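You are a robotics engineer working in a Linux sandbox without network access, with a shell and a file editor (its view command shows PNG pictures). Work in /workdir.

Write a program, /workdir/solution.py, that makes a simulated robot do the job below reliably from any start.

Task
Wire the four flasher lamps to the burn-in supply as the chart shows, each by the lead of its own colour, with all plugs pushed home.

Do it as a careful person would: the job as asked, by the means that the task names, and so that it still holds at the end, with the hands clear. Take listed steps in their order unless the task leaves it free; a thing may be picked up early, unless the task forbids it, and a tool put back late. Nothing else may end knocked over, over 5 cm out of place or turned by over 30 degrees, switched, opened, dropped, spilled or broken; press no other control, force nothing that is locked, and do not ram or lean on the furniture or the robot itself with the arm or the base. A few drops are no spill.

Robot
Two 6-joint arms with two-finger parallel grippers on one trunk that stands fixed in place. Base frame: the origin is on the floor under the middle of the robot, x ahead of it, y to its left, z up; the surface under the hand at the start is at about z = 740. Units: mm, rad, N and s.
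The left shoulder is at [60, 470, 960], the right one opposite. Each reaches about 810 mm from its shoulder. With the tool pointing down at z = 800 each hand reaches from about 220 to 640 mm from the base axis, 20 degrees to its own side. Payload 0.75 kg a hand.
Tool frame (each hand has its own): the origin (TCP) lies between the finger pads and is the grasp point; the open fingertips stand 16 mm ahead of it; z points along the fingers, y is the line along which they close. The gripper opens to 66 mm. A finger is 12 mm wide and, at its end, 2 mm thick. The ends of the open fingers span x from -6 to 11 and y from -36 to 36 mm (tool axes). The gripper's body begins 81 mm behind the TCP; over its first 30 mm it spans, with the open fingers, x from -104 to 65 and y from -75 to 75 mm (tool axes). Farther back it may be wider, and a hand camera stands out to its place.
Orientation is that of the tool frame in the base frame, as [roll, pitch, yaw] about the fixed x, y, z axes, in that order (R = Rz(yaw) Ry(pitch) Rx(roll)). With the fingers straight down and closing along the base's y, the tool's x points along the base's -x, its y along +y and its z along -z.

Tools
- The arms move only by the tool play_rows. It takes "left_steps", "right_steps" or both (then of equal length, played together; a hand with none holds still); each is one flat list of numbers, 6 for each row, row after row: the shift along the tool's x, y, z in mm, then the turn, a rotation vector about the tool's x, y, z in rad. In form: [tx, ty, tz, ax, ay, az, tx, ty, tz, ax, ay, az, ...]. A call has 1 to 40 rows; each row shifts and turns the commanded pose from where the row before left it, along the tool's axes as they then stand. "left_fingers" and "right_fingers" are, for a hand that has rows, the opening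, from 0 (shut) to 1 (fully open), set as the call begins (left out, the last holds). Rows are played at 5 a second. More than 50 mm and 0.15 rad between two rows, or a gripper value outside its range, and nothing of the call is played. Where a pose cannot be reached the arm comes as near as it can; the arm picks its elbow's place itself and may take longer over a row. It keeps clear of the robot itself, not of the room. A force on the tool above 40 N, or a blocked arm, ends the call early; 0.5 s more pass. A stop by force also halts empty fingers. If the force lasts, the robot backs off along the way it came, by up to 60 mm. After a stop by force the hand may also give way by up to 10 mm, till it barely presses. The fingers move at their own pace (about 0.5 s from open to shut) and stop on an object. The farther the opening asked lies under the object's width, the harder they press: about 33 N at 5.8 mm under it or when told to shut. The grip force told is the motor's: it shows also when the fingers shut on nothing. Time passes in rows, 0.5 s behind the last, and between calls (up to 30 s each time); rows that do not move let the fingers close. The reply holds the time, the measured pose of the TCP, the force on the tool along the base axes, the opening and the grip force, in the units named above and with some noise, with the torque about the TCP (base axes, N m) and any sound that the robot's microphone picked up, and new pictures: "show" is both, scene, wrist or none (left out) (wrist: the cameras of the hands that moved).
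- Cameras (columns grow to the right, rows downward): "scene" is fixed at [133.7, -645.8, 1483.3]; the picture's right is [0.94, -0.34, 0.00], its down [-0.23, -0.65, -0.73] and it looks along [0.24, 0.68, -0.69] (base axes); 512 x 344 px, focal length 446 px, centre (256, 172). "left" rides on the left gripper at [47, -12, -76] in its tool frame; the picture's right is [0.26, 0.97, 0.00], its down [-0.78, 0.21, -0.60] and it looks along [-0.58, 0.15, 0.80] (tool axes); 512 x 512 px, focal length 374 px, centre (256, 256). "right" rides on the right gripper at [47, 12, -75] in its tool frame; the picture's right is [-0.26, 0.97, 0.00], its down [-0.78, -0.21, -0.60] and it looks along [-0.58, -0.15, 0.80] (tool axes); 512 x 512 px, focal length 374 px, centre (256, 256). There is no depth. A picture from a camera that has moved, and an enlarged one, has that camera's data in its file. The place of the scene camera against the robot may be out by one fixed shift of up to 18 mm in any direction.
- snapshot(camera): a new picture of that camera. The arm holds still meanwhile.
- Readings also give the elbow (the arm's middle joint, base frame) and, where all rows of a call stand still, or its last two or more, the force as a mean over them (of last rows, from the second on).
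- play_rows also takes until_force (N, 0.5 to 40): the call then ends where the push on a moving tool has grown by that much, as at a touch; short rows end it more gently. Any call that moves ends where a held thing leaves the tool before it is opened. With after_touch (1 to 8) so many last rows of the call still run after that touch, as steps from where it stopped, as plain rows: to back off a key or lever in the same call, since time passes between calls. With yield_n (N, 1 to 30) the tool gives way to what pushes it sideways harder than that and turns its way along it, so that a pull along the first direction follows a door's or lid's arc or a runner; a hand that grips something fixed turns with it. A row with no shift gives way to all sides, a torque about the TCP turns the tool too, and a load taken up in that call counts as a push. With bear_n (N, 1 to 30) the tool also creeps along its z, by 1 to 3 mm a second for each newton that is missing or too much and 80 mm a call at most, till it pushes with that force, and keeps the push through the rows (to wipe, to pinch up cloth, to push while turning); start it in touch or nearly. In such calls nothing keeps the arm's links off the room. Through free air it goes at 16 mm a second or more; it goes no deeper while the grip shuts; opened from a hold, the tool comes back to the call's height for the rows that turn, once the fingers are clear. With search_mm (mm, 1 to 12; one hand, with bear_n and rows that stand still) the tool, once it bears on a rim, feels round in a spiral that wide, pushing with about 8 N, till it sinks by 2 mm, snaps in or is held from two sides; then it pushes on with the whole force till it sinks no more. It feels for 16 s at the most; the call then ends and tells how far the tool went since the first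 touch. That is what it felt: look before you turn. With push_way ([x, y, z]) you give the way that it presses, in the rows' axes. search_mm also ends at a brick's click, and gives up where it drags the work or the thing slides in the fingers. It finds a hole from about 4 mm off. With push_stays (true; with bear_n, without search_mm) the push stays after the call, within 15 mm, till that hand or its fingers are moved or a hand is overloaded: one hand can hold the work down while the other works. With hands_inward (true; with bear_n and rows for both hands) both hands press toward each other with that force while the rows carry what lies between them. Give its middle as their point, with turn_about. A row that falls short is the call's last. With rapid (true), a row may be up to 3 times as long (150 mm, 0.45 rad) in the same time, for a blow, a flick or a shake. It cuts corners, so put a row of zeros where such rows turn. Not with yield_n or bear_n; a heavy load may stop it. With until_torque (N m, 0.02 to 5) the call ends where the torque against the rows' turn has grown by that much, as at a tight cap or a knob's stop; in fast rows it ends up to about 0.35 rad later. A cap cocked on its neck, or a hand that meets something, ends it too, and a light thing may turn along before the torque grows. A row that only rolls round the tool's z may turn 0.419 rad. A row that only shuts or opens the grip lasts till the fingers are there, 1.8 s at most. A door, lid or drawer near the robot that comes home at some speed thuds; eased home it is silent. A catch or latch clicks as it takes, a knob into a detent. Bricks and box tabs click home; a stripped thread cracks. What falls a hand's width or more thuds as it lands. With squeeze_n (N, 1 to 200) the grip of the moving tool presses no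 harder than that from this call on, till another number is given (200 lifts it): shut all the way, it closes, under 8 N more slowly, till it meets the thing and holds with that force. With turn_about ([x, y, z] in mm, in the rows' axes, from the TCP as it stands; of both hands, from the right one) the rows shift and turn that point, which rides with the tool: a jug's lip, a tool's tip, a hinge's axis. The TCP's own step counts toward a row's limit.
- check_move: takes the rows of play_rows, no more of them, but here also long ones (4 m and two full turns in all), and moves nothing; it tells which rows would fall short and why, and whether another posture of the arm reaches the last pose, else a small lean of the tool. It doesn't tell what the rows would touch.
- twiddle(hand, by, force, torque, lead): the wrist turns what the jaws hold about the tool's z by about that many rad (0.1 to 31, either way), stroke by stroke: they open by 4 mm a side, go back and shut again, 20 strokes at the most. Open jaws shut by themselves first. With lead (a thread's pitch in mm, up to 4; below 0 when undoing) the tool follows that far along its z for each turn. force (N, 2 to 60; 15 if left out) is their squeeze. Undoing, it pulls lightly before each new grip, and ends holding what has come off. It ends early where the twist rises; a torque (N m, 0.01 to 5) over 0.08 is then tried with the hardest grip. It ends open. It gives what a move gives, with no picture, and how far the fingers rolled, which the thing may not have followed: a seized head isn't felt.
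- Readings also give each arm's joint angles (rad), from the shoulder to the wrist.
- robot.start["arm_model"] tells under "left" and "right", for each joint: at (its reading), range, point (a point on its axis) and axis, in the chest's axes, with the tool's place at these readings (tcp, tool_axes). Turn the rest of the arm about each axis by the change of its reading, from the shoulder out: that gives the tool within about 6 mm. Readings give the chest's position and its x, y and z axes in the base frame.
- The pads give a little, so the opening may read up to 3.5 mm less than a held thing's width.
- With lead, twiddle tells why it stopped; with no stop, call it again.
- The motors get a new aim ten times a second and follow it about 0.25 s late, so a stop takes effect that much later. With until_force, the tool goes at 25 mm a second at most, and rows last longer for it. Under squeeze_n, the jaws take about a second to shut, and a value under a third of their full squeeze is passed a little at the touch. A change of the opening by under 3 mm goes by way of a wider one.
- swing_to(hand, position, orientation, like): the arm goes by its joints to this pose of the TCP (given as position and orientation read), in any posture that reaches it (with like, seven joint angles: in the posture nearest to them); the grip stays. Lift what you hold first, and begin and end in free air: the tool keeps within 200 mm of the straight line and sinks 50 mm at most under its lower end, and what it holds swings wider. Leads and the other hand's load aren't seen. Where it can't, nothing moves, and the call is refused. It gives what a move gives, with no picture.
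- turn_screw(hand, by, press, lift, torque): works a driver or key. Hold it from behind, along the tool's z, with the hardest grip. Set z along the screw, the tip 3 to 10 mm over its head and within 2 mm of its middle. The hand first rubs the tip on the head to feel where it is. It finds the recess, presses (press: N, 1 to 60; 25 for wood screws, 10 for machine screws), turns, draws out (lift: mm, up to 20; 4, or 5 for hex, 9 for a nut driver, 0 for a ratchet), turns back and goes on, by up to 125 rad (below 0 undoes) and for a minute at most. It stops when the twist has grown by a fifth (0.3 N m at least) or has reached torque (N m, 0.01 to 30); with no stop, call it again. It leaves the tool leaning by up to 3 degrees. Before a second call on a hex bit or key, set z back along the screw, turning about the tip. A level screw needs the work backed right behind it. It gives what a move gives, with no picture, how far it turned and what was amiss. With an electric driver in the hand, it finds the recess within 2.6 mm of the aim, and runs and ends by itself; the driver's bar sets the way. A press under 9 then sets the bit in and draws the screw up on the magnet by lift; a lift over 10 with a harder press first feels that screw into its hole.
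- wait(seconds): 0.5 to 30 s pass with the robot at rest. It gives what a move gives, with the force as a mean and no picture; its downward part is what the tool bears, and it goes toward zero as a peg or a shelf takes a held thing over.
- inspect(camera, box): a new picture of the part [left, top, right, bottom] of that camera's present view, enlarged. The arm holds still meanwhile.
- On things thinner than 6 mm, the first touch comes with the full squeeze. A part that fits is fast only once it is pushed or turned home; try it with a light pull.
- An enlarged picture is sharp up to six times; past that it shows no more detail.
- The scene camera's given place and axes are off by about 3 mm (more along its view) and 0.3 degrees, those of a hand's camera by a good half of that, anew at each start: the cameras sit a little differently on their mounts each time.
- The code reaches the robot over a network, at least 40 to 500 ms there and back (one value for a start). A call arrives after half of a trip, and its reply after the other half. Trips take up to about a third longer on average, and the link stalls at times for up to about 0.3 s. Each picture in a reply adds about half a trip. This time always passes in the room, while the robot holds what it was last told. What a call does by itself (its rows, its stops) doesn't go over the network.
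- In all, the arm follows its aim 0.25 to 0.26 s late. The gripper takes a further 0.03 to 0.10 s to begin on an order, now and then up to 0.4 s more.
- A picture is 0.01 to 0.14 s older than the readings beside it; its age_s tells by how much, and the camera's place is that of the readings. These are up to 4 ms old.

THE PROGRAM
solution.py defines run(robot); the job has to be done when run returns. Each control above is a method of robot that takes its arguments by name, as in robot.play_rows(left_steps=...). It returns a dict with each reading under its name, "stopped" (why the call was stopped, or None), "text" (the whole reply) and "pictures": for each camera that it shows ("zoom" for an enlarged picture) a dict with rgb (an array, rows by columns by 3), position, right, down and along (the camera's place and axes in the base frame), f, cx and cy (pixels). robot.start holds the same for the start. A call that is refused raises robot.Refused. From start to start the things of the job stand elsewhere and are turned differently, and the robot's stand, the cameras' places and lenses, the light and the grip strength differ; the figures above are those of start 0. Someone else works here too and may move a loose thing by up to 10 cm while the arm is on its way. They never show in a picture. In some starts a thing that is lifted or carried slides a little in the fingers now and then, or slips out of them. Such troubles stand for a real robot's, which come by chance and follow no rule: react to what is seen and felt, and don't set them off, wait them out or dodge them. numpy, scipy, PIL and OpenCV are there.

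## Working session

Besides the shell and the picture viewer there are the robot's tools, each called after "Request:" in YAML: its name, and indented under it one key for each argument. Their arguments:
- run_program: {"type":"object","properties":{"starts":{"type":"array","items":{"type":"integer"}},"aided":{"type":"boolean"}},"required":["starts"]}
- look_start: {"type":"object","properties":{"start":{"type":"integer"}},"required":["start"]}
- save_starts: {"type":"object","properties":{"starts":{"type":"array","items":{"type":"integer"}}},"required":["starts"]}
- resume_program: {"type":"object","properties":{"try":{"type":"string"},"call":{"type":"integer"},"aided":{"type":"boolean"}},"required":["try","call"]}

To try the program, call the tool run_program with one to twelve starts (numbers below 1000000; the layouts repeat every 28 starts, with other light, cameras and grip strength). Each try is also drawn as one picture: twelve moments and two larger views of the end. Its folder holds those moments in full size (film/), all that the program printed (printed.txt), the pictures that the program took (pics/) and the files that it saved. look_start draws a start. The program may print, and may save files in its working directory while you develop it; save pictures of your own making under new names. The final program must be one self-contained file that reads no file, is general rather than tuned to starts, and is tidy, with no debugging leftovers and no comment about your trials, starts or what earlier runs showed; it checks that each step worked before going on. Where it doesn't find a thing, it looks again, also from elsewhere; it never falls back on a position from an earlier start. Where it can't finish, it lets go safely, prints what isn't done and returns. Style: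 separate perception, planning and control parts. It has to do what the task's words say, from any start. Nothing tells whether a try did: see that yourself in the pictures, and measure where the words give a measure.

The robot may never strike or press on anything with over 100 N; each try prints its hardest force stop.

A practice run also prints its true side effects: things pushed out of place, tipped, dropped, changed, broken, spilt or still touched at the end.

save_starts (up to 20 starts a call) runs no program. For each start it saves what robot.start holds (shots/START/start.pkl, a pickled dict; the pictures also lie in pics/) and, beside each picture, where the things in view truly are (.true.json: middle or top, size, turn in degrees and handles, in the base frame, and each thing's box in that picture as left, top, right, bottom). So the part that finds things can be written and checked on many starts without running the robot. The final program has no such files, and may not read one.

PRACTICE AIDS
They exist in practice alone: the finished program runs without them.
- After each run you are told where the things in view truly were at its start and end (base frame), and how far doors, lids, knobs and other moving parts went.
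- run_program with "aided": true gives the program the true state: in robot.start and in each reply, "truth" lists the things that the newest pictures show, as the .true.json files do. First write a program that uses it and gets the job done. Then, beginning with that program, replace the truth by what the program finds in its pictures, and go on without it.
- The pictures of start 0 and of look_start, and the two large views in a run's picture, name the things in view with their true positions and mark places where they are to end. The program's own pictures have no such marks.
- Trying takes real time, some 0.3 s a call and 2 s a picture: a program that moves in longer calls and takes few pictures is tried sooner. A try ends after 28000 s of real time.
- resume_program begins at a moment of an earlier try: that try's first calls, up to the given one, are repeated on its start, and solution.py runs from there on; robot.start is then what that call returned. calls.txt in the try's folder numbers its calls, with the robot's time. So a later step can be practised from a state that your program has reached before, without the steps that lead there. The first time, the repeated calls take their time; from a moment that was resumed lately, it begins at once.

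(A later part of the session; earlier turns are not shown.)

View /workdir/tmp/s.png

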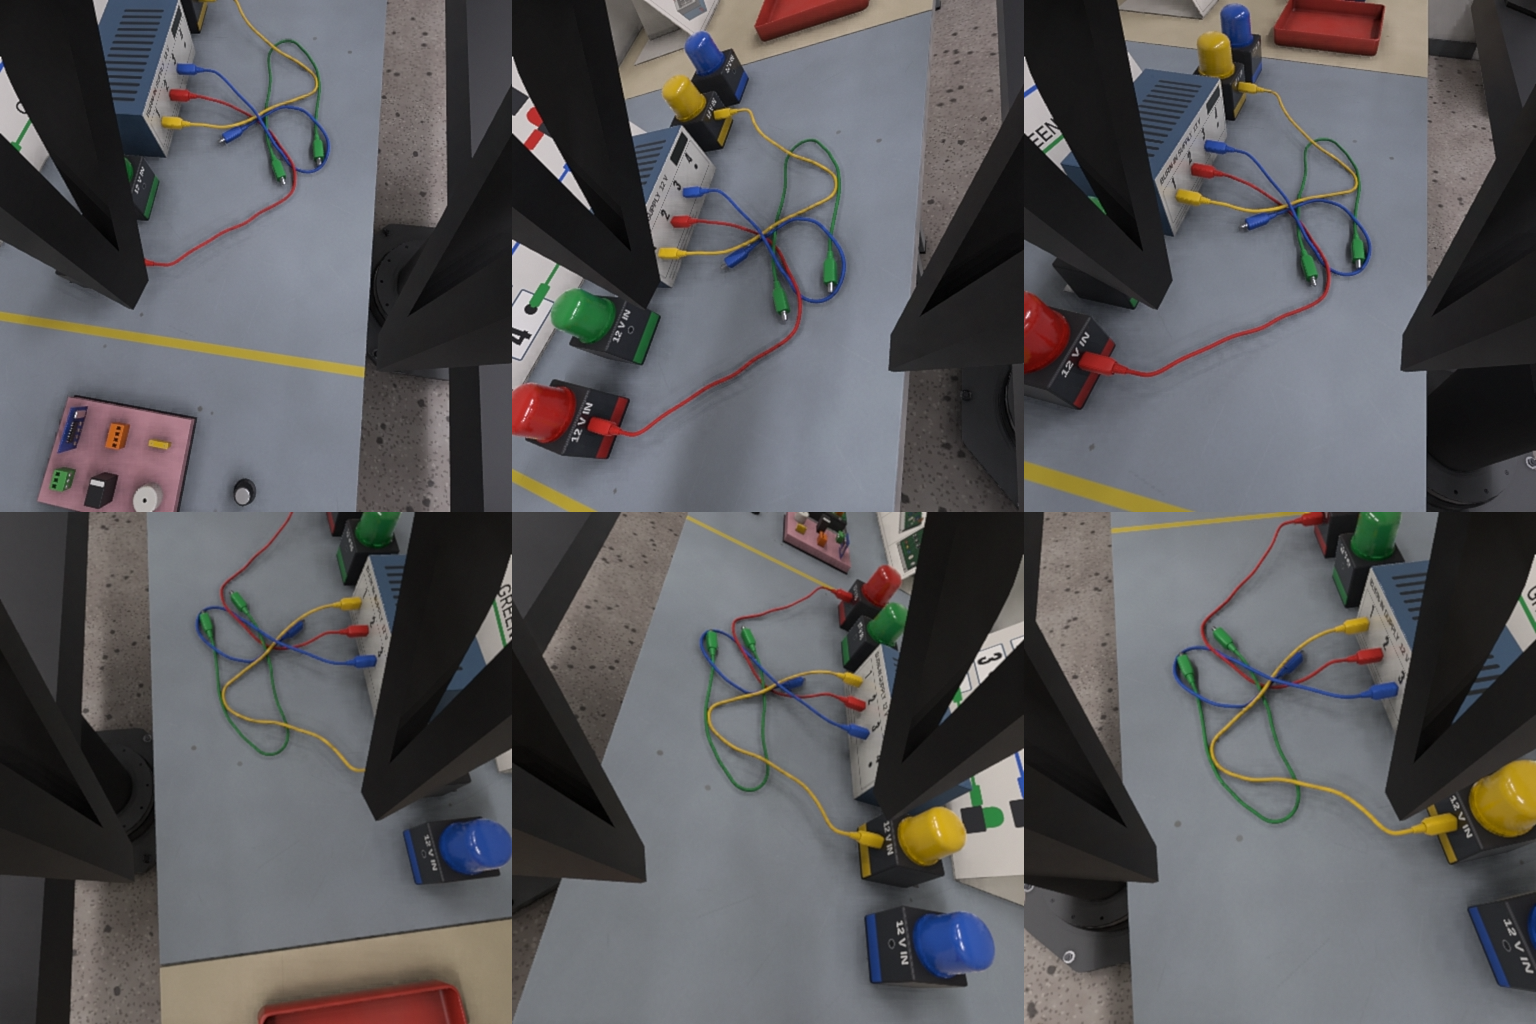

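Request:
run_program:
  starts: [19,20,24,25,27,31,35,50,51,54,29,30]

```text
start 19: the program ran to its end; ended at 1093 s after 549 calls; force stops 0; side effects: none; picture: runs/026_start19/film.png
truly, at the start (base frame, mm): blue lead middle [244.0, 163.0, 742.0]; blue plug middle [233.0, 39.0, 746.0], turned 105.0 degrees; blue plug middle [276.0, 46.0, 746.0], turned 107.0 degrees; yellow lead middle [332.0, 157.0, 742.0]; yellow plug middle [352.0, 38.0, 746.0], turned 107.0 degrees; yellow plug middle [395.0, 49.0, 746.0], turned 108.0 degrees; green lead middle [334.0, -160.0, 742.0]; green plug middle [286.0, -50.0, 746.0], turned -69.0 degrees; green plug middle [328.0, -35.0, 746.0], turned -73.0 degrees; red lead middle [397.0, -268.0, 742.0]; red plug middle [375.0, -146.0, 746.0], turned -84.0 degrees; red plug middle [419.0, -146.0, 746.0], turned -95.0 degrees; orange terminal plug middle [433.0, 335.0, 760.0], turned 90.0 degrees; wiring chart middle [730.0, -5.0, 873.0], turned -85.0 degrees; parts holder middle [433.0, 358.0, 748.0], turned -90.0 degrees; buzzer middle [389.0, 381.0, 761.0], turned -90.0 degrees
truly, at the end (base frame, mm): blue lead middle [358.0, -235.0, 757.0]; blue plug middle [459.0, -350.0, 777.0], turned 99.0 degrees; blue plug middle [459.0, -117.0, 777.0], turned 93.0 degrees; yellow lead middle [372.0, -171.0, 761.0]; yellow plug middle [459.0, -255.0, 777.0], turned -180.0 degrees; yellow plug middle [459.0, -30.0, 778.0], turned 96.0 degrees; green lead middle [365.0, -86.0, 763.0]; green plug middle [456.0, 65.0, 778.0], turned -93.0 degrees; green plug middle [460.0, -161.0, 778.0], turned -151.0 degrees; red lead middle [354.0, 40.0, 757.0]; red plug middle [459.0, 160.0, 777.0], turned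 179.0 degrees; red plug middle [459.0, -73.0, 778.0], turned -84.0 degrees; orange terminal plug middle [433.0, 335.0, 760.0], turned 90.0 degrees; parts holder middle [433.0, 358.0, 748.0], turned -90.0 degrees; scrap tray middle [383.0, -550.0, 755.0], turned -90.0 degrees
The plug has come out of the green lead's socket on the supply.
Trying again, as the blue lead is not where it was seen.
All four lamps are wired, and all eight plugs are home.

start 20: the program ran to its end; ended at 1424 s after 680 calls; force stops 0; side effects: none; picture: runs/026_start20/film.png
truly, at the start (base frame, mm): blue lead middle [390.0, 202.0, 742.0]; blue plug middle [320.0, 100.0, 746.0], turned 68.0 degrees; blue plug middle [360.0, 83.0, 746.0], turned 88.0 degrees; yellow lead middle [464.0, 271.0, 743.0]; yellow plug middle [415.0, 160.0, 746.0], turned -101.0 degrees; yellow plug middle [454.0, 147.0, 746.0], turned 80.0 degrees; green lead middle [328.0, -215.0, 742.0]; green plug middle [320.0, -92.0, 746.0], turned -93.0 degrees; green plug middle [364.0, -97.0, 746.0], turned -103.0 degrees; red lead middle [430.0, -135.0, 742.0]; red plug middle [359.0, -34.0, 746.0], turned -59.0 degrees; red plug middle [399.0, -15.0, 746.0], turned -70.0 degrees; yellow fuse middle [439.0, 435.0, 760.0], turned 0.0 degrees; orange terminal plug middle [483.0, 435.0, 760.0], turned 90.0 degrees
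truly, at the end (base frame, mm): blue lead middle [465.0, -105.0, 774.0]; blue plug middle [509.0, -249.0, 778.0], turned -179.0 degrees; blue plug middle [509.0, -17.0, 777.0], turned 88.0 degrees; yellow lead middle [405.0, -43.0, 756.0]; yellow plug middle [510.0, -155.0, 778.0], turned 107.0 degrees; yellow plug middle [508.0, 71.0, 777.0], turned -150.0 degrees; green lead middle [471.0, 29.0, 775.0]; green plug middle [509.0, 164.0, 778.0], turned -148.0 degrees; green plug middle [509.0, -61.0, 777.0], turned -107.0 degrees; red lead middle [463.0, 85.0, 772.0]; red plug middle [509.0, 259.0, 778.0], turned -102.0 degrees; red plug middle [509.0, 27.0, 778.0], turned 97.0 degrees; black knob middle [353.0, 465.0, 749.0], turned -90.0 degrees; scrap tray middle [433.0, -450.0, 755.0], turned -90.0 degrees; parts holder middle [483.0, 458.0, 748.0], turned -90.0 degrees
Trying again, as the fingers shut to 12.2 mm, which is not the yellow lead alone.
Trying again, as the fingers shut to 12.0 mm, which is not the yellow lead alone.
Trying again, as the plug lies so in the hand that it can't go into the blue lead's socket on the supply.
Trying again, as the blue lead is not where it was seen.
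Trying again, as the fingers shut to 0.0 mm, which is not the blue lead alone.
Trying again, as the fingers shut to 0.0 mm, which is not the blue lead alone.
Trying again, as the blue lead is not where it was seen.
Trying again, as the blue lead is not where it was seen.
Trying again, as the blue lead is not where it was seen.
All four lamps are wired, and all eight plugs are home.

start 24: the program ran to its end; ended at 1266 s after 557 calls; force stops 0; side effects: none; picture: runs/026_start24/film.png
truly, at the start (base frame, mm): blue lead middle [350.0, 186.0, 742.0]; blue plug middle [265.0, 97.0, 746.0], turned 60.0 degrees; blue plug middle [301.0, 73.0, 746.0], turned 68.0 degrees; yellow lead middle [447.0, 193.0, 743.0]; yellow plug middle [422.0, 84.0, 746.0], turned 39.0 degrees; yellow plug middle [451.0, 67.0, 746.0], turned 91.0 degrees; green lead middle [307.0, -212.0, 744.0]; green plug middle [271.0, -96.0, 746.0], turned 111.0 degrees; green plug middle [314.0, -89.0, 746.0], turned 101.0 degrees; red lead middle [339.0, -182.0, 743.0]; red plug middle [387.0, -69.0, 746.0], turned -51.0 degrees; red plug middle [424.0, -93.0, 746.0], turned -54.0 degrees; yellow fuse middle [389.0, 435.0, 760.0], turned 0.0 degrees; orange terminal plug middle [433.0, 435.0, 760.0], turned 90.0 degrees; black knob middle [303.0, 465.0, 749.0], turned -90.0 degrees; buzzer middle [389.0, 481.0, 761.0], turned -90.0 degrees
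truly, at the end (base frame, mm): blue lead middle [365.0, -107.0, 760.0]; blue plug middle [460.0, -250.0, 778.0], turned 100.0 degrees; blue plug middle [460.0, -17.0, 778.0], turned -99.0 degrees; yellow lead middle [362.0, -30.0, 758.0]; yellow plug middle [460.0, -155.0, 778.0], turned -124.0 degrees; yellow plug middle [460.0, 71.0, 777.0], turned -162.0 degrees; green lead middle [380.0, 10.0, 769.0]; green plug middle [460.0, -61.0, 778.0], turned 103.0 degrees; green plug middle [460.0, 165.0, 778.0], turned -89.0 degrees; red lead middle [388.0, 141.0, 760.0]; red plug middle [459.0, 260.0, 777.0], turned -114.0 degrees; red plug middle [459.0, 27.0, 778.0], turned -94.0 degrees; scrap tray middle [383.0, -450.0, 755.0], turned -90.0 degrees; black knob middle [303.0, 465.0, 749.0], turned -90.0 degrees; parts holder middle [433.0, 458.0, 748.0], turned -90.0 degrees; thumb nut middle [398.0, -582.0, 831.0], turned -90.0 degrees
Trying again, as the green plug does not show between the fingers.
The plug has come out of the green lead's socket on the lamp.
All four lamps are wired, and all eight plugs are home.

start 25: the program ran to its end; ended at 997 s after 481 calls; force stops 0; side effects: none; picture: runs/026_start25/film.png
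truly, at the start (base frame, mm): blue lead middle [241.0, 271.0, 742.0]; blue plug middle [256.0, 149.0, 746.0], turned 114.0 degrees; blue plug middle [298.0, 162.0, 746.0], turned 114.0 degrees; yellow lead middle [380.0, 292.0, 742.0]; yellow plug middle [395.0, 169.0, 746.0], turned 117.0 degrees; yellow plug middle [437.0, 182.0, 746.0], turned 109.0 degrees; green lead middle [298.0, -195.0, 742.0]; green plug middle [260.0, -78.0, 746.0], turned -79.0 degrees; green plug middle [304.0, -72.0, 746.0], turned -89.0 degrees; red lead middle [427.0, -222.0, 742.0]; red plug middle [397.0, -102.0, 746.0], turned -80.0 degrees; red plug middle [441.0, -99.0, 746.0], turned -91.0 degrees; scrap tray middle [383.0, -400.0, 755.0], turned -90.0 degrees; yellow fuse middle [389.0, 485.0, 760.0], turned 0.0 degrees; orange terminal plug middle [433.0, 485.0, 760.0], turned 90.0 degrees; timer card middle [475.0, 485.0, 769.0], turned -90.0 degrees
truly, at the end (base frame, mm): blue lead middle [358.0, -90.0, 760.0]; blue plug middle [459.0, -200.0, 777.0], turned -176.0 degrees; blue plug middle [459.0, 33.0, 778.0], turned 164.0 degrees; yellow lead middle [354.0, 9.0, 756.0]; yellow plug middle [459.0, -105.0, 777.0], turned 95.0 degrees; yellow plug middle [460.0, 121.0, 778.0], turned 176.0 degrees; green lead middle [363.0, 87.0, 770.0]; green plug middle [460.0, -11.0, 778.0], turned 81.0 degrees; green plug middle [459.0, 215.0, 779.0], turned 88.0 degrees; red lead middle [373.0, 193.0, 759.0]; red plug middle [459.0, 77.0, 777.0], turned -95.0 degrees; red plug middle [460.0, 310.0, 778.0], turned -91.0 degrees; scrap tray middle [383.0, -400.0, 755.0], turned -90.0 degrees; yellow fuse middle [389.0, 485.0, 760.0], turned 0.0 degrees; orange terminal plug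 middle [433.0, 485.0, 760.0], turned 90.0 degrees; timer card middle [475.0, 485.0, 769.0], turned -90.0 degrees
The plug has come out of the green lead's socket on the lamp.
All four lamps are wired, and all eight plugs are home.

start 27: the program ran to its end; ended at 907 s after 458 calls; force stops 0; side effects: none; picture: runs/026_start27/film.png
truly, at the start (base frame, mm): blue lead middle [246.0, 246.0, 739.0]; blue plug middle [297.0, 134.0, 746.0], turned -126.0 degrees; blue plug middle [333.0, 159.0, 746.0], turned -148.0 degrees; yellow lead middle [426.0, 210.0, 742.0]; yellow plug middle [456.0, 91.0, 746.0], turned 124.0 degrees; yellow plug middle [496.0, 109.0, 746.0], turned 116.0 degrees; green lead middle [313.0, -265.0, 742.0]; green plug middle [284.0, -144.0, 746.0], turned -84.0 degrees; green plug middle [328.0, -142.0, 746.0], turned -93.0 degrees; red lead middle [399.0, -110.0, 742.0]; red plug middle [371.0, 10.0, 746.0], turned -81.0 degrees; red plug middle [415.0, 12.0, 746.0], turned -92.0 degrees; orange terminal plug middle [483.0, 435.0, 760.0], turned 90.0 degrees; timer card middle [525.0, 435.0, 769.0], turned -90.0 degrees; parts holder middle [483.0, 458.0, 748.0], turned -90.0 degrees; scrap tray middle [433.0, -450.0, 755.0], turned -90.0 degrees
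truly, at the end (base frame, mm): blue lead middle [405.0, -131.0, 757.0]; blue plug middle [509.0, -250.0, 777.0], turned -175.0 degrees; blue plug middle [510.0, -17.0, 778.0], turned -96.0 degrees; yellow lead middle [404.0, -40.0, 756.0]; yellow plug middle [509.0, -155.0, 777.0], turned -176.0 degrees; yellow plug middle [510.0, 71.0, 778.0], turned -159.0 degrees; green lead middle [403.0, 51.0, 757.0]; green plug middle [509.0, 165.0, 777.0], turned 162.0 degrees; green plug middle [509.0, -61.0, 778.0], turned -100.0 degrees; red lead middle [405.0, 141.0, 756.0]; red plug middle [509.0, 260.0, 777.0], turned 177.0 degrees; red plug middle [510.0, 27.0, 778.0], turned -92.0 degrees; orange terminal plug middle [483.0, 435.0, 760.0], turned 90.0 degrees; scrap tray middle [433.0, -450.0, 755.0], turned -90.0 degrees; timer card middle [525.0, 435.0, 769.0], turned -90.0 degrees; parts holder middle [483.0, 458.0, 748.0], turned -90.0 degrees
Trying again, as another lead lies on the blue one.
Trying again, as another lead lies on the blue one.
All four lamps are wired, and all eight plugs are home.

start 31: the program ran to its end; ended at 1447 s after 613 calls; force stops 0; side effects: none; picture: runs/026_start31/film.png
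truly, at the start (base frame, mm): blue lead middle [380.0, 185.0, 742.0]; blue plug middle [323.0, 76.0, 746.0], turned 79.0 degrees; blue plug middle [365.0, 63.0, 746.0], turned 79.0 degrees; yellow lead middle [456.0, 284.0, 742.0]; yellow plug middle [439.0, 162.0, 746.0], turned 102.0 degrees; yellow plug middle [483.0, 163.0, 746.0], turned 94.0 degrees; green lead middle [382.0, -114.0, 743.0]; green plug middle [308.0, -14.0, 746.0], turned -73.0 degrees; green plug middle [348.0, 3.0, 746.0], turned -143.0 degrees; red lead middle [447.0, -193.0, 743.0]; red plug middle [409.0, -76.0, 746.0], turned -38.0 degrees; red plug middle [436.0, -73.0, 746.0], turned -50.0 degrees; scrap tray middle [433.0, -450.0, 755.0], turned -90.0 degrees
truly, at the end (base frame, mm): blue lead middle [414.0, -103.0, 757.0]; blue plug middle [508.0, -250.0, 778.0], turned 96.0 degrees; blue plug middle [508.0, -17.0, 778.0], turned -97.0 degrees; yellow lead middle [405.0, -53.0, 775.0]; yellow plug middle [508.0, -154.0, 778.0], turned 175.0 degrees; yellow plug middle [509.0, 70.0, 779.0], turned -41.0 degrees; green lead middle [469.0, 84.0, 788.0]; green plug middle [509.0, -60.0, 778.0], turned 86.0 degrees; green plug middle [509.0, 165.0, 778.0], turned 90.0 degrees; red lead middle [425.0, 107.0, 758.0]; red plug middle [510.0, 259.0, 778.0], turned -91.0 degrees; red plug middle [509.0, 26.0, 778.0], turned -88.0 degrees; scrap tray middle [433.0, -450.0, 755.0], turned -90.0 degrees; thumb nut middle [448.0, -582.0, 831.0], turned -90.0 degrees
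Trying again, as another lead lies on the blue one.
Trying again, as another lead lies on the blue one.
Trying again, as another lead lies on the blue one.
Trying again, as another lead lies on the blue one.
Trying again, as another lead lies on the green one.
The plug has come out of the yellow lead's socket on the supply.
All four lamps are wired, and all eight plugs are home.

start 35: the program ran to its end; ended at 948 s after 413 calls; force stops 0; side effects: none; picture: runs/026_start35/film.png
truly, at the start (base frame, mm): blue lead middle [297.0, 122.0, 742.0]; blue plug middle [297.0, -2.0, 746.0], turned 107.0 degrees; blue plug middle [340.0, 6.0, 746.0], turned 107.0 degrees; yellow lead middle [401.0, 80.0, 742.0]; yellow plug middle [404.0, -43.0, 746.0], turned 111.0 degrees; yellow plug middle [447.0, -34.0, 746.0], turned 103.0 degrees; green lead middle [361.0, -272.0, 742.0]; green plug middle [320.0, -156.0, 746.0], turned -77.0 degrees; green plug middle [363.0, -149.0, 746.0], turned -87.0 degrees; red lead middle [444.0, -297.0, 742.0]; red plug middle [430.0, -174.0, 746.0], turned -88.0 degrees; red plug middle [474.0, -177.0, 746.0], turned -99.0 degrees; yellow fuse middle [439.0, 385.0, 760.0], turned 0.0 degrees; orange terminal plug middle [483.0, 385.0, 760.0], turned 90.0 degrees; scrap tray middle [433.0, -500.0, 755.0], turned -90.0 degrees; timer card middle [525.0, 385.0, 769.0], turned -90.0 degrees
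truly, at the end (base frame, mm): blue lead middle [405.0, -183.0, 758.0]; blue plug middle [509.0, -300.0, 778.0], turned 102.0 degrees; blue plug middle [509.0, -67.0, 777.0], turned 172.0 degrees; yellow lead middle [404.0, -91.0, 755.0]; yellow plug middle [509.0, -205.0, 777.0], turned 174.0 degrees; yellow plug middle [509.0, 20.0, 778.0], turned 103.0 degrees; green lead middle [403.0, 2.0, 757.0]; green plug middle [510.0, 115.0, 778.0], turned 173.0 degrees; green plug middle [509.0, -111.0, 778.0], turned 147.0 degrees; red lead middle [425.0, 90.0, 760.0]; red plug middle [509.0, 210.0, 778.0], turned 65.0 degrees; red plug middle [509.0, -23.0, 777.0], turned 79.0 degrees; yellow fuse middle [439.0, 385.0, 760.0], turned 0.0 degrees; orange terminal plug middle [483.0, 385.0, 760.0], turned 90.0 degrees; timer card middle [525.0, 385.0, 769.0], turned -90.0 degrees; parts holder middle [483.0, 408.0, 748.0], turned -90.0 degrees
All four lamps are wired, and all eight plugs are home.

start 50: the program ran to its end; ended at 816 s after 404 calls; force stops 0; side effects: none; picture: runs/026_start50/film.png
truly, at the start (base frame, mm): blue lead middle [263.0, 154.0, 742.0]; blue plug middle [273.0, 31.0, 746.0], turned 91.0 degrees; yellow lead middle [347.0, 235.0, 742.0]; yellow plug middle [397.0, 123.0, 746.0], turned 134.0 degrees; yellow plug middle [433.0, 147.0, 746.0], turned 126.0 degrees; green lead middle [281.0, -353.0, 742.0]; green plug middle [269.0, -241.0, 746.0], turned -68.0 degrees; green plug middle [312.0, -230.0, 746.0], turned -87.0 degrees; red lead middle [381.0, -170.0, 742.0]; red plug middle [400.0, -48.0, 746.0], turned -103.0 degrees; red plug middle [442.0, -63.0, 746.0], turned -115.0 degrees; yellow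 fuse middle [389.0, 385.0, 760.0], turned 0.0 degrees; orange terminal plug middle [433.0, 385.0, 760.0], turned 90.0 degrees; timer card middle [475.0, 385.0, 769.0], turned -90.0 degrees; black knob middle [303.0, 415.0, 749.0], turned -90.0 degrees; buzzer middle [389.0, 431.0, 761.0], turned -90.0 degrees
truly, at the end (base frame, mm): blue lead middle [356.0, -185.0, 758.0]; blue plug middle [459.0, -300.0, 778.0], turned 101.0 degrees; blue plug middle [460.0, -67.0, 778.0], turned 160.0 degrees; yellow lead middle [374.0, -92.0, 759.0]; yellow plug middle [460.0, 21.0, 778.0], turned 156.0 degrees; yellow plug middle [460.0, -205.0, 778.0], turned 101.0 degrees; green lead middle [355.0, 11.0, 758.0]; green plug middle [460.0, 115.0, 778.0], turned -91.0 degrees; green plug middle [460.0, -111.0, 778.0], turned 111.0 degrees; red lead middle [355.0, 91.0, 757.0]; red plug middle [459.0, 210.0, 778.0], turned -91.0 degrees; red plug middle [460.0, -23.0, 778.0], turned -173.0 degrees; orange terminal plug middle [433.0, 385.0, 760.0], turned 90.0 degrees; buzzer middle [389.0, 431.0, 761.0], turned -90.0 degrees; black knob middle [303.0, 415.0, 749.0], turned -90.0 degrees; timer card middle [475.0, 385.0, 769.0], turned -90.0 degrees
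All four lamps are wired, and all eight plugs are home.

start 51: the program ran to its end; ended at 803 s after 386 calls; force stops 0; side effects: none; picture: runs/026_start51/film.png
truly, at the start (base frame, mm): blue lead middle [304.0, 47.0, 742.0]; blue plug middle [302.0, -77.0, 746.0], turned 106.0 degrees; blue plug middle [346.0, -69.0, 746.0], turned 106.0 degrees; yellow lead middle [416.0, 101.0, 742.0]; yellow plug middle [390.0, -20.0, 746.0], turned 98.0 degrees; yellow plug middle [434.0, -21.0, 746.0], turned 90.0 degrees; green lead middle [333.0, -412.0, 742.0]; green plug middle [333.0, -297.0, 746.0], turned -80.0 degrees; green plug middle [377.0, -293.0, 746.0], turned -94.0 degrees; red lead middle [422.0, -222.0, 742.0]; red plug middle [402.0, -100.0, 746.0], turned -85.0 degrees; red plug middle [446.0, -101.0, 746.0], turned -96.0 degrees; orange terminal plug middle [483.0, 335.0, 760.0], turned 90.0 degrees; scrap tray middle [433.0, -550.0, 755.0], turned -90.0 degrees; black knob middle [353.0, 365.0, 749.0], turned -90.0 degrees; timer card middle [525.0, 335.0, 769.0], turned -90.0 degrees
truly, at the end (base frame, mm): blue lead middle [406.0, -236.0, 758.0]; blue plug middle [510.0, -350.0, 778.0], turned 93.0 degrees; blue plug middle [509.0, -117.0, 777.0], turned -173.0 degrees; yellow lead middle [431.0, -96.0, 762.0]; yellow plug middle [509.0, -254.0, 778.0], turned 97.0 degrees; yellow plug middle [509.0, -29.0, 778.0], turned 92.0 degrees; green lead middle [404.0, -40.0, 758.0]; green plug middle [510.0, 65.0, 778.0], turned -91.0 degrees; green plug middle [509.0, -161.0, 777.0], turned -178.0 degrees; red lead middle [423.0, 11.0, 759.0]; red plug middle [510.0, 160.0, 778.0], turned 165.0 degrees; red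 plug middle [509.0, -73.0, 777.0], turned 163.0 degrees; black knob middle [353.0, 365.0, 749.0], turned -90.0 degrees; buzzer middle [439.0, 381.0, 761.0], turned -90.0 degrees; orange terminal plug middle [483.0, 335.0, 760.0], turned 90.0 degrees; relay middle [483.0, 381.0, 764.0], turned 90.0 degrees
All four lamps are wired, and all eight plugs are home.

start 54: the program ran to its end; ended at 765 s after 362 calls; force stops 0; side effects: none; picture: runs/026_start54/film.png
truly, at the start (base frame, mm): blue lead middle [249.0, 60.0, 740.0]; blue plug middle [297.0, -53.0, 746.0], turned -132.0 degrees; blue plug middle [333.0, -29.0, 746.0], turned -157.0 degrees; yellow lead middle [443.0, 149.0, 742.0]; yellow plug middle [402.0, 33.0, 746.0], turned 91.0 degrees; yellow plug middle [445.0, 26.0, 746.0], turned 82.0 degrees; green lead middle [275.0, -238.0, 742.0]; green plug middle [287.0, -115.0, 746.0], turned -124.0 degrees; green plug middle [329.0, -127.0, 746.0], turned -125.0 degrees; red lead middle [359.0, -341.0, 742.0]; red plug middle [408.0, -227.0, 746.0], turned -118.0 degrees; red plug middle [444.0, -252.0, 746.0], turned -129.0 degrees; yellow fuse middle [439.0, 335.0, 760.0], turned 0.0 degrees; orange terminal plug middle [483.0, 335.0, 760.0], turned 90.0 degrees; black knob middle [353.0, 365.0, 749.0], turned -90.0 degrees; timer card middle [525.0, 335.0, 769.0], turned -90.0 degrees
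truly, at the end (base frame, mm): blue lead middle [405.0, -233.0, 757.0]; blue plug middle [509.0, -350.0, 778.0], turned 103.0 degrees; blue plug middle [510.0, -117.0, 778.0], turned -165.0 degrees; yellow lead middle [431.0, -101.0, 756.0]; yellow plug middle [509.0, -255.0, 778.0], turned 98.0 degrees; yellow plug middle [509.0, -29.0, 777.0], turned 98.0 degrees; green lead middle [404.0, -46.0, 759.0]; green plug middle [509.0, 65.0, 777.0], turned -95.0 degrees; green plug middle [509.0, -161.0, 778.0], turned -151.0 degrees; red lead middle [437.0, 31.0, 764.0]; red plug middle [510.0, 160.0, 778.0], turned 92.0 degrees; red plug middle [509.0, -73.0, 778.0], turned 164.0 degrees; yellow fuse middle [439.0, 335.0, 760.0], turned 0.0 degrees; black knob middle [353.0, 365.0, 749.0], turned -90.0 degrees; buzzer middle [439.0, 381.0, 761.0], turned -90.0 degrees; orange terminal plug middle [483.0, 335.0, 760.0], turned 90.0 degrees
All four lamps are wired, and all eight plugs are home.

start 29: the program ran to its end; ended at 770 s after 365 calls; force stops 0; side effects: none; picture: runs/026_start29/film.png
truly, at the start (base frame, mm): blue lead middle [264.0, 129.0, 742.0]; blue plug middle [296.0, 10.0, 746.0], turned -162.0 degrees; blue plug middle [335.0, 29.0, 746.0], turned -173.0 degrees; yellow lead middle [393.0, 151.0, 742.0]; yellow plug middle [395.0, 27.0, 746.0], turned 111.0 degrees; yellow plug middle [438.0, 36.0, 746.0], turned 103.0 degrees; green lead middle [245.0, -268.0, 738.0]; green plug middle [288.0, -152.0, 746.0], turned 131.0 degrees; green plug middle [326.0, -175.0, 746.0], turned 152.0 degrees; red lead middle [443.0, -208.0, 742.0]; red plug middle [423.0, -87.0, 746.0], turned -85.0 degrees; red plug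 middle [467.0, -87.0, 746.0], turned -96.0 degrees; yellow fuse middle [439.0, 385.0, 760.0], turned 0.0 degrees; timer card middle [525.0, 385.0, 769.0], turned -90.0 degrees; parts holder middle [483.0, 408.0, 748.0], turned -90.0 degrees
truly, at the end (base frame, mm): blue lead middle [405.0, -185.0, 759.0]; blue plug middle [510.0, -300.0, 778.0], turned 98.0 degrees; blue plug middle [509.0, -67.0, 778.0], turned -130.0 degrees; yellow lead middle [404.0, -93.0, 758.0]; yellow plug middle [510.0, -205.0, 778.0], turned 70.0 degrees; yellow plug middle [509.0, 21.0, 778.0], turned 96.0 degrees; green lead middle [403.0, 3.0, 759.0]; green plug middle [510.0, 115.0, 778.0], turned 162.0 degrees; green plug middle [509.0, -111.0, 778.0], turned -147.0 degrees; red lead middle [405.0, 93.0, 757.0]; red plug middle [509.0, 210.0, 778.0], turned -131.0 degrees; red plug middle [509.0, -23.0, 777.0], turned -100.0 degrees; scrap tray middle [433.0, -500.0, 755.0], turned -90.0 degrees
All four lamps are wired, and all eight plugs are home.

start 30: the program ran to its end; ended at 1022 s after 449 calls; force stops 1, the hardest at 40 N; side effects: none; picture: runs/026_start30/film.png
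truly, at the start (base frame, mm): blue lead middle [305.0, 323.0, 742.0]; blue plug middle [281.0, 202.0, 746.0], turned 96.0 degrees; blue plug middle [325.0, 201.0, 746.0], turned 95.0 degrees; yellow lead middle [453.0, 340.0, 742.0]; yellow plug middle [396.0, 240.0, 746.0], turned 55.0 degrees; yellow plug middle [432.0, 215.0, 746.0], turned 58.0 degrees; green lead middle [339.0, -17.0, 742.0]; green plug middle [392.0, 94.0, 746.0], turned -123.0 degrees; green plug middle [428.0, 68.0, 746.0], turned -132.0 degrees; red lead middle [417.0, -198.0, 742.0]; red plug middle [358.0, -89.0, 746.0], turned -66.0 degrees; red plug middle [400.0, -76.0, 746.0], turned -77.0 degrees; orange terminal plug middle [433.0, 485.0, 760.0], turned 90.0 degrees; timer card middle [475.0, 485.0, 769.0], turned -90.0 degrees; scrap tray middle [383.0, -400.0, 755.0], turned -90.0 degrees; parts holder middle [433.0, 508.0, 748.0], turned -90.0 degrees
truly, at the end (base frame, mm): blue lead middle [355.0, -87.0, 758.0]; blue plug middle [459.0, -200.0, 778.0], turned 175.0 degrees; blue plug middle [460.0, 33.0, 777.0], turned 174.0 degrees; yellow lead middle [361.0, 19.0, 754.0]; yellow plug middle [459.0, -105.0, 778.0], turned 94.0 degrees; yellow plug middle [459.0, 121.0, 777.0], turned -178.0 degrees; green lead middle [361.0, 76.0, 757.0]; green plug middle [460.0, 215.0, 778.0], turned 107.0 degrees; green plug middle [460.0, -11.0, 777.0], turned 101.0 degrees; red lead middle [355.0, 191.0, 759.0]; red plug middle [460.0, 310.0, 778.0], turned -86.0 degrees; red plug middle [459.0, 77.0, 778.0], turned -91.0 degrees; scrap tray middle [383.0, -400.0, 755.0], turned -90.0 degrees; black knob middle [303.0, 515.0, 749.0], turned -90.0 degrees; parts holder middle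 [433.0, 508.0, 748.0], turned -90.0 degrees; filter guard middle [398.0, -605.0, 830.0], turned -90.0 degrees
Trying again, as the left arm was stopped: stopped in row 1 (left hand): the force on the tool passed its limit at 40 N (the readings are from after the stop); the commanded pose is now the measured one.
All four lamps are wired, and all eight plugs are home.
```

```bash
cd /workdir; grep -v "^overlaps\|^tasks" runs/026_start19/log.txt | cut -c1-170 | awk '/MOVE green/{f=1} f' | head -150
```

```text
MOVE green [-179.4   35.4    6.1] ('green', 'body', 'right') 0.0 -> lamp cost 1.2
hover 0.92 [ 0.4 -0.3 -0.5] 5.6 [0.9 0.2 0. ]
room [24. 24.] 0.0
miss [ 0.2 -1.   0.1] 0.0
grip 11.0
sight 0.82 [-0.5  1.1  0.2] [-0.   0.5  2. ] hole [ 0.  -0.4  0.6] roll 0.4
   before [-2.8  0.   0.6]
   push 2 [ 2.5  0.7 -0.1] -9 None
   push 6 [4.7 1.1 0.2] -11 None
   push 10 [9.3 1.3 0.2] -13 snap
   push 12 [ 9.5  1.7 -0. ] -21 None
   push -4 [9.3 0.3 0.3] 3 None
   push 0 [9.4 0.6 0.2] -4 None
== k20 call 242 t 563 b(-241,122,-91|0.97) b(-143,118,-82|0.83) g(-149,73,107|0.77)
MOVE green [-148.8   72.5    4.5] ('green', 3.0, 'left') 5.3 -> (array([-79., -30.,   6.]), 0) cost 7.5
hover cable [0. 0. 0.]
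room [24.  17.5] 0.0
again [ 0.8 -1.   5.5]
miss [ 0.9 -0.9  5.3] 3.8
grip 2.7
== k22 call 265 t 636 b(-241,123,-91|0.77) b(-143,118,-82|0.76) g(-80,-9,12|0.85)
MOVE green [-79.5  -8.7   5. ] ('green', 'body', 'right') 0.0 -> supply cost 0.0
hover 0.95 [-0.   0.8  0.5] 5.62 [0.2 0.4 0. ]
room [24. 24.] 0.0
miss [-0.1  0.4  0.6] 0.0
grip 11.3
sight 0.87 [0.4 0.9 0.1] [-0.   1.   1.7] hole [0.  0.5 1.1] roll 0.0
   before [-1.8  0.  -1.1]
   push 2 [ 1.7  0.3 -0.4] -8 None
   push 6 [ 4.3  0.7 -0.4] -10 None
   push 10 [ 8.3  0.9 -0.3] -13 snap
   push 12 [ 8.8  1.2 -0.5] -16 None
   push -4 [ 8.5  0.4 -0.2] 5 None
   push 0 [ 8.6  0.6 -0.2] -1 None
== k25 call 297 t 694 b(-241,121,-92|0.94) b(-143,118,-82|0.92)
MOVE blue [-240.9  121.4    6.3] ('blue', 'body', 'right') 1.7 -> (array([-105., -180.,    6.]), -60) cost 3.8
hover 0.92 [-1.3  2.3 -0.4] 6.25 [-3.6  0.6 -0. ]
room [24. 24.] 0.0
miss [-0.3 -1.5  0.2] 0.0
grip 11.0
== k27 call 318 t 740 b(-104,-180,-59|1.00) b(-96,142,19|0.71)
MOVE blue [-104.3 -180.     6.4] ('blue', 'body', 'right') 0.0 -> lamp cost 0.3
hover 0.89 [-0.8  1.5 -0.2] 6.22 [2.  0.7 0. ]
room [24. 24.] 0.0
again [1.3 1.5 1.6]
miss [0.2 0.6 0.1] 0.0
grip 11.0
sight 0.95 [0.  1.2 0.9] [-0.   1.7  2. ] hole [0.  0.2 1.2] roll -0.2
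   before [-2.  -0.  -0.5]
   push 2 [ 1.8  0.4 -0.3] -8 None
   push 6 [ 3.5  0.5 -0.7] -10 None
   push 10 [ 6.1  0.6 -0.3] -13 None
   push 13 [ 8.   1.  -0.2] -18 snap
   push 12 [ 8.1  0.9 -0.3] -18 None
   push -4 [7.7 0.5 0.1] 6 None
   push 0 [7.8 0.7 0.1] 1 None
== k30 call 352 t 811 b(-127,118,68|0.65)
MOVE blue [-127.2  118.     4.4] ('blue', 2.0, 'right') 3.3 -> (array([-66., -15.,   6.]), 0) cost 6.1
hover cable [-0.  -0.5  0. ]
room [24.  18.5] 0.0
miss [ 0.2 -1.7  1.8] 0.0
grip 1.7
== k32 call 373 t 873 b(-87,32,29|0.73)
MOVE blue [-87.5  31.8   5.2] ('blue', 1.0, 'right') 3.4 -> (array([ -66., -105.,    6.]), 0) cost 5.9
hover cable [ 0.  -0.5  0. ]
room [20.5 24. ] 0.0
miss [ 0.8 -0.9  1.8] 0.0
grip 1.5
   !! 386 {'heard': 'pop'}
socket green supply 0.03
PRINT The plug has come out of the green lead's socket on the supply.
== k34 call 394 t 936 b(-52,-53,-2|0.86) g(-19,-37,8|0.93)
MOVE green [-19.4 -37.4   5.3] ('green', 'body', 'right') 0.0 -> supply cost 0.0
hover 0.93 [0.2 0.9 0.5] 5.93 [ 1.2 -0.7 -0. ]
room [24. 24.] 0.0
miss [ 0.1 -0.9 -0.1] 0.0
grip 11.1
sight 0.79 [ 0.2  0.6 -0.4] [-0.   0.1  0.5] hole [0.  0.8 1.1] roll 0.0
   before [-2.  -0.2 -0.4]
   push 2 [ 2.3  0.2 -0.1] -6 None
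   push 6 [ 3.6  0.4 -0.2] -11 None
   push 10 [6.6 0.3 0.1] -12 None
   push 13 [ 8.9  0.6 -0.2] -20 snap
   push 12 [ 8.9  0.6 -0.1] -19 None
   push -4 [ 8.7 -0.2  0.1] 7 None
   push 0 [8.7 0.1 0. ] -2 None
== k37 call 427 t 997 b(-51,-71,15|0.87)
MOVE blue [-50.7 -71.1   5.3] ('blue', 'body', 'right') 3.0 -> supply cost 3.0
hover 0.29 [-0. -3.  0.] 5.21 [  4.1 -25.6  -0.9]
PRINT Trying again, as the blue lead is not where it was seen.
== k39 call 446 t 1035 b(-57,-70,20|0.00)
MOVE blue [-57.3 -70.    6. ] ('blue', 4.0, 'right') 4.4 -> (array([-118.,    0.,    6.]), 80) cost 7.9
hover cable [0. 0. 0.]
room [24. 24.] 0.0
miss [ 1.4 -0.   2.1] 0.0
grip 1.5
== k41 call 467 t 1074 b(-72,-102,-29|0.83)
MOVE blue [ -71.7 -101.9    6.6] ('blue', 'body', 'right') 5.7 -> supply cost 5.8
hover 0.98 [0.9 1.9 0.5] 5.64 [ 34.2 -14.6  -4.5]
room [24.   9.5] -3.94
miss [ 0.3 -0.2 -0.5] 0.0
grip 13.2
sight 0.67 [-4.8  0.7  0.3] [-0.  -1.7 -1.3] hole [0.  0.5 0.2] roll 0.0
   before [-2.8  0.8 -0.3]
   push 2 [-0.3  0.9 -0.7] -9 None
   push 6 [ 0.1  0.8 -0.6] -8 None
   push -5 [-13.    9.4  -1.6] 4 None
sight 0.67 [-0.3 -0.1  0.4] [ 0.  -1.5  0.2] hole [0.1 0.8 0.5] roll 0.0
   before [-2.1  0.2 -0.2]
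   push 2 [-0.9  0.5 -0.3] -7 None
   push 6 [ 0.2  0.4 -0.1] -7 None
   push -5 [-13.    8.   -1.9] 4 None
sight 0.71 [ 0.2 -0.   0.2] [ 0.  -1.3  0.1] hole [0.3 0.6 0.3] roll 0.0
   before [-2.6  0.3  0.5]
   push 2 [-0.8  0.6  0.4] -9 None
   push 6 [0.7 0.7 0.3] -8 None
   push 10 [1.4 0.9 0.4] -13 None
   push 13 [2.2 1.  0.5] -15 None
   push -5 [-1.7 -0.1  0.4] 10 None
   push -5 [-13.9   6.9  -1.5] 4 None
sight 0.73 [ 0.5 -0.  -0.1] [ 0.  -1.   0.2] hole [ 2.3  0.3 -0.6] roll 0.0
   before [-3.3  0.4  1.8]
   push 2 [-0.1  0.7  1.6] -11 None
   push 6 [0.3 0.9 1.7] -12 None
   push -5 [-1.1 -0.   1.8] 8 None
   push -5 [-5.4  0.2  1.7] 5 None
sight 0.7 [ 0.8 -0.1 -0.5] [ 0.  -0.6  0.3] hole [ 2.6  0.2 -0.8] roll 0.0
   before [-4.5  1.4 -2.8]
   push 2 [-4.1  2.6 -3.6] -13 None
   push 6 [-4.   2.8 -3.8] -10 None
   push -5 [-12.5   8.5  -6.6] 4 None
sight 0.68 [ 0.6 -0.1 -0.3] [ 0.  -0.4  0.2] hole [0.6 0.3 0.3] roll 0.0
   before [-1.4  0.6  0.6]
   push 2 [1.1 0.4 0.7] -9 None
   push 6 [2.3 0.8 0.4] -11 None
   push 10 [3.5 0.9 0.5] -13 None
   push 13 [7.5 1.1 0.6] -14 snap
   push 12 [7.5 1.  0.5] -16 None
   push -4 [7.4 0.  0.6] 7 None
   push 0 [7.4 0.3 0.7] 0 None
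== k49 call 549 t 1205 
PRINT All four lamps are wired, and all eight plugs are home.
```

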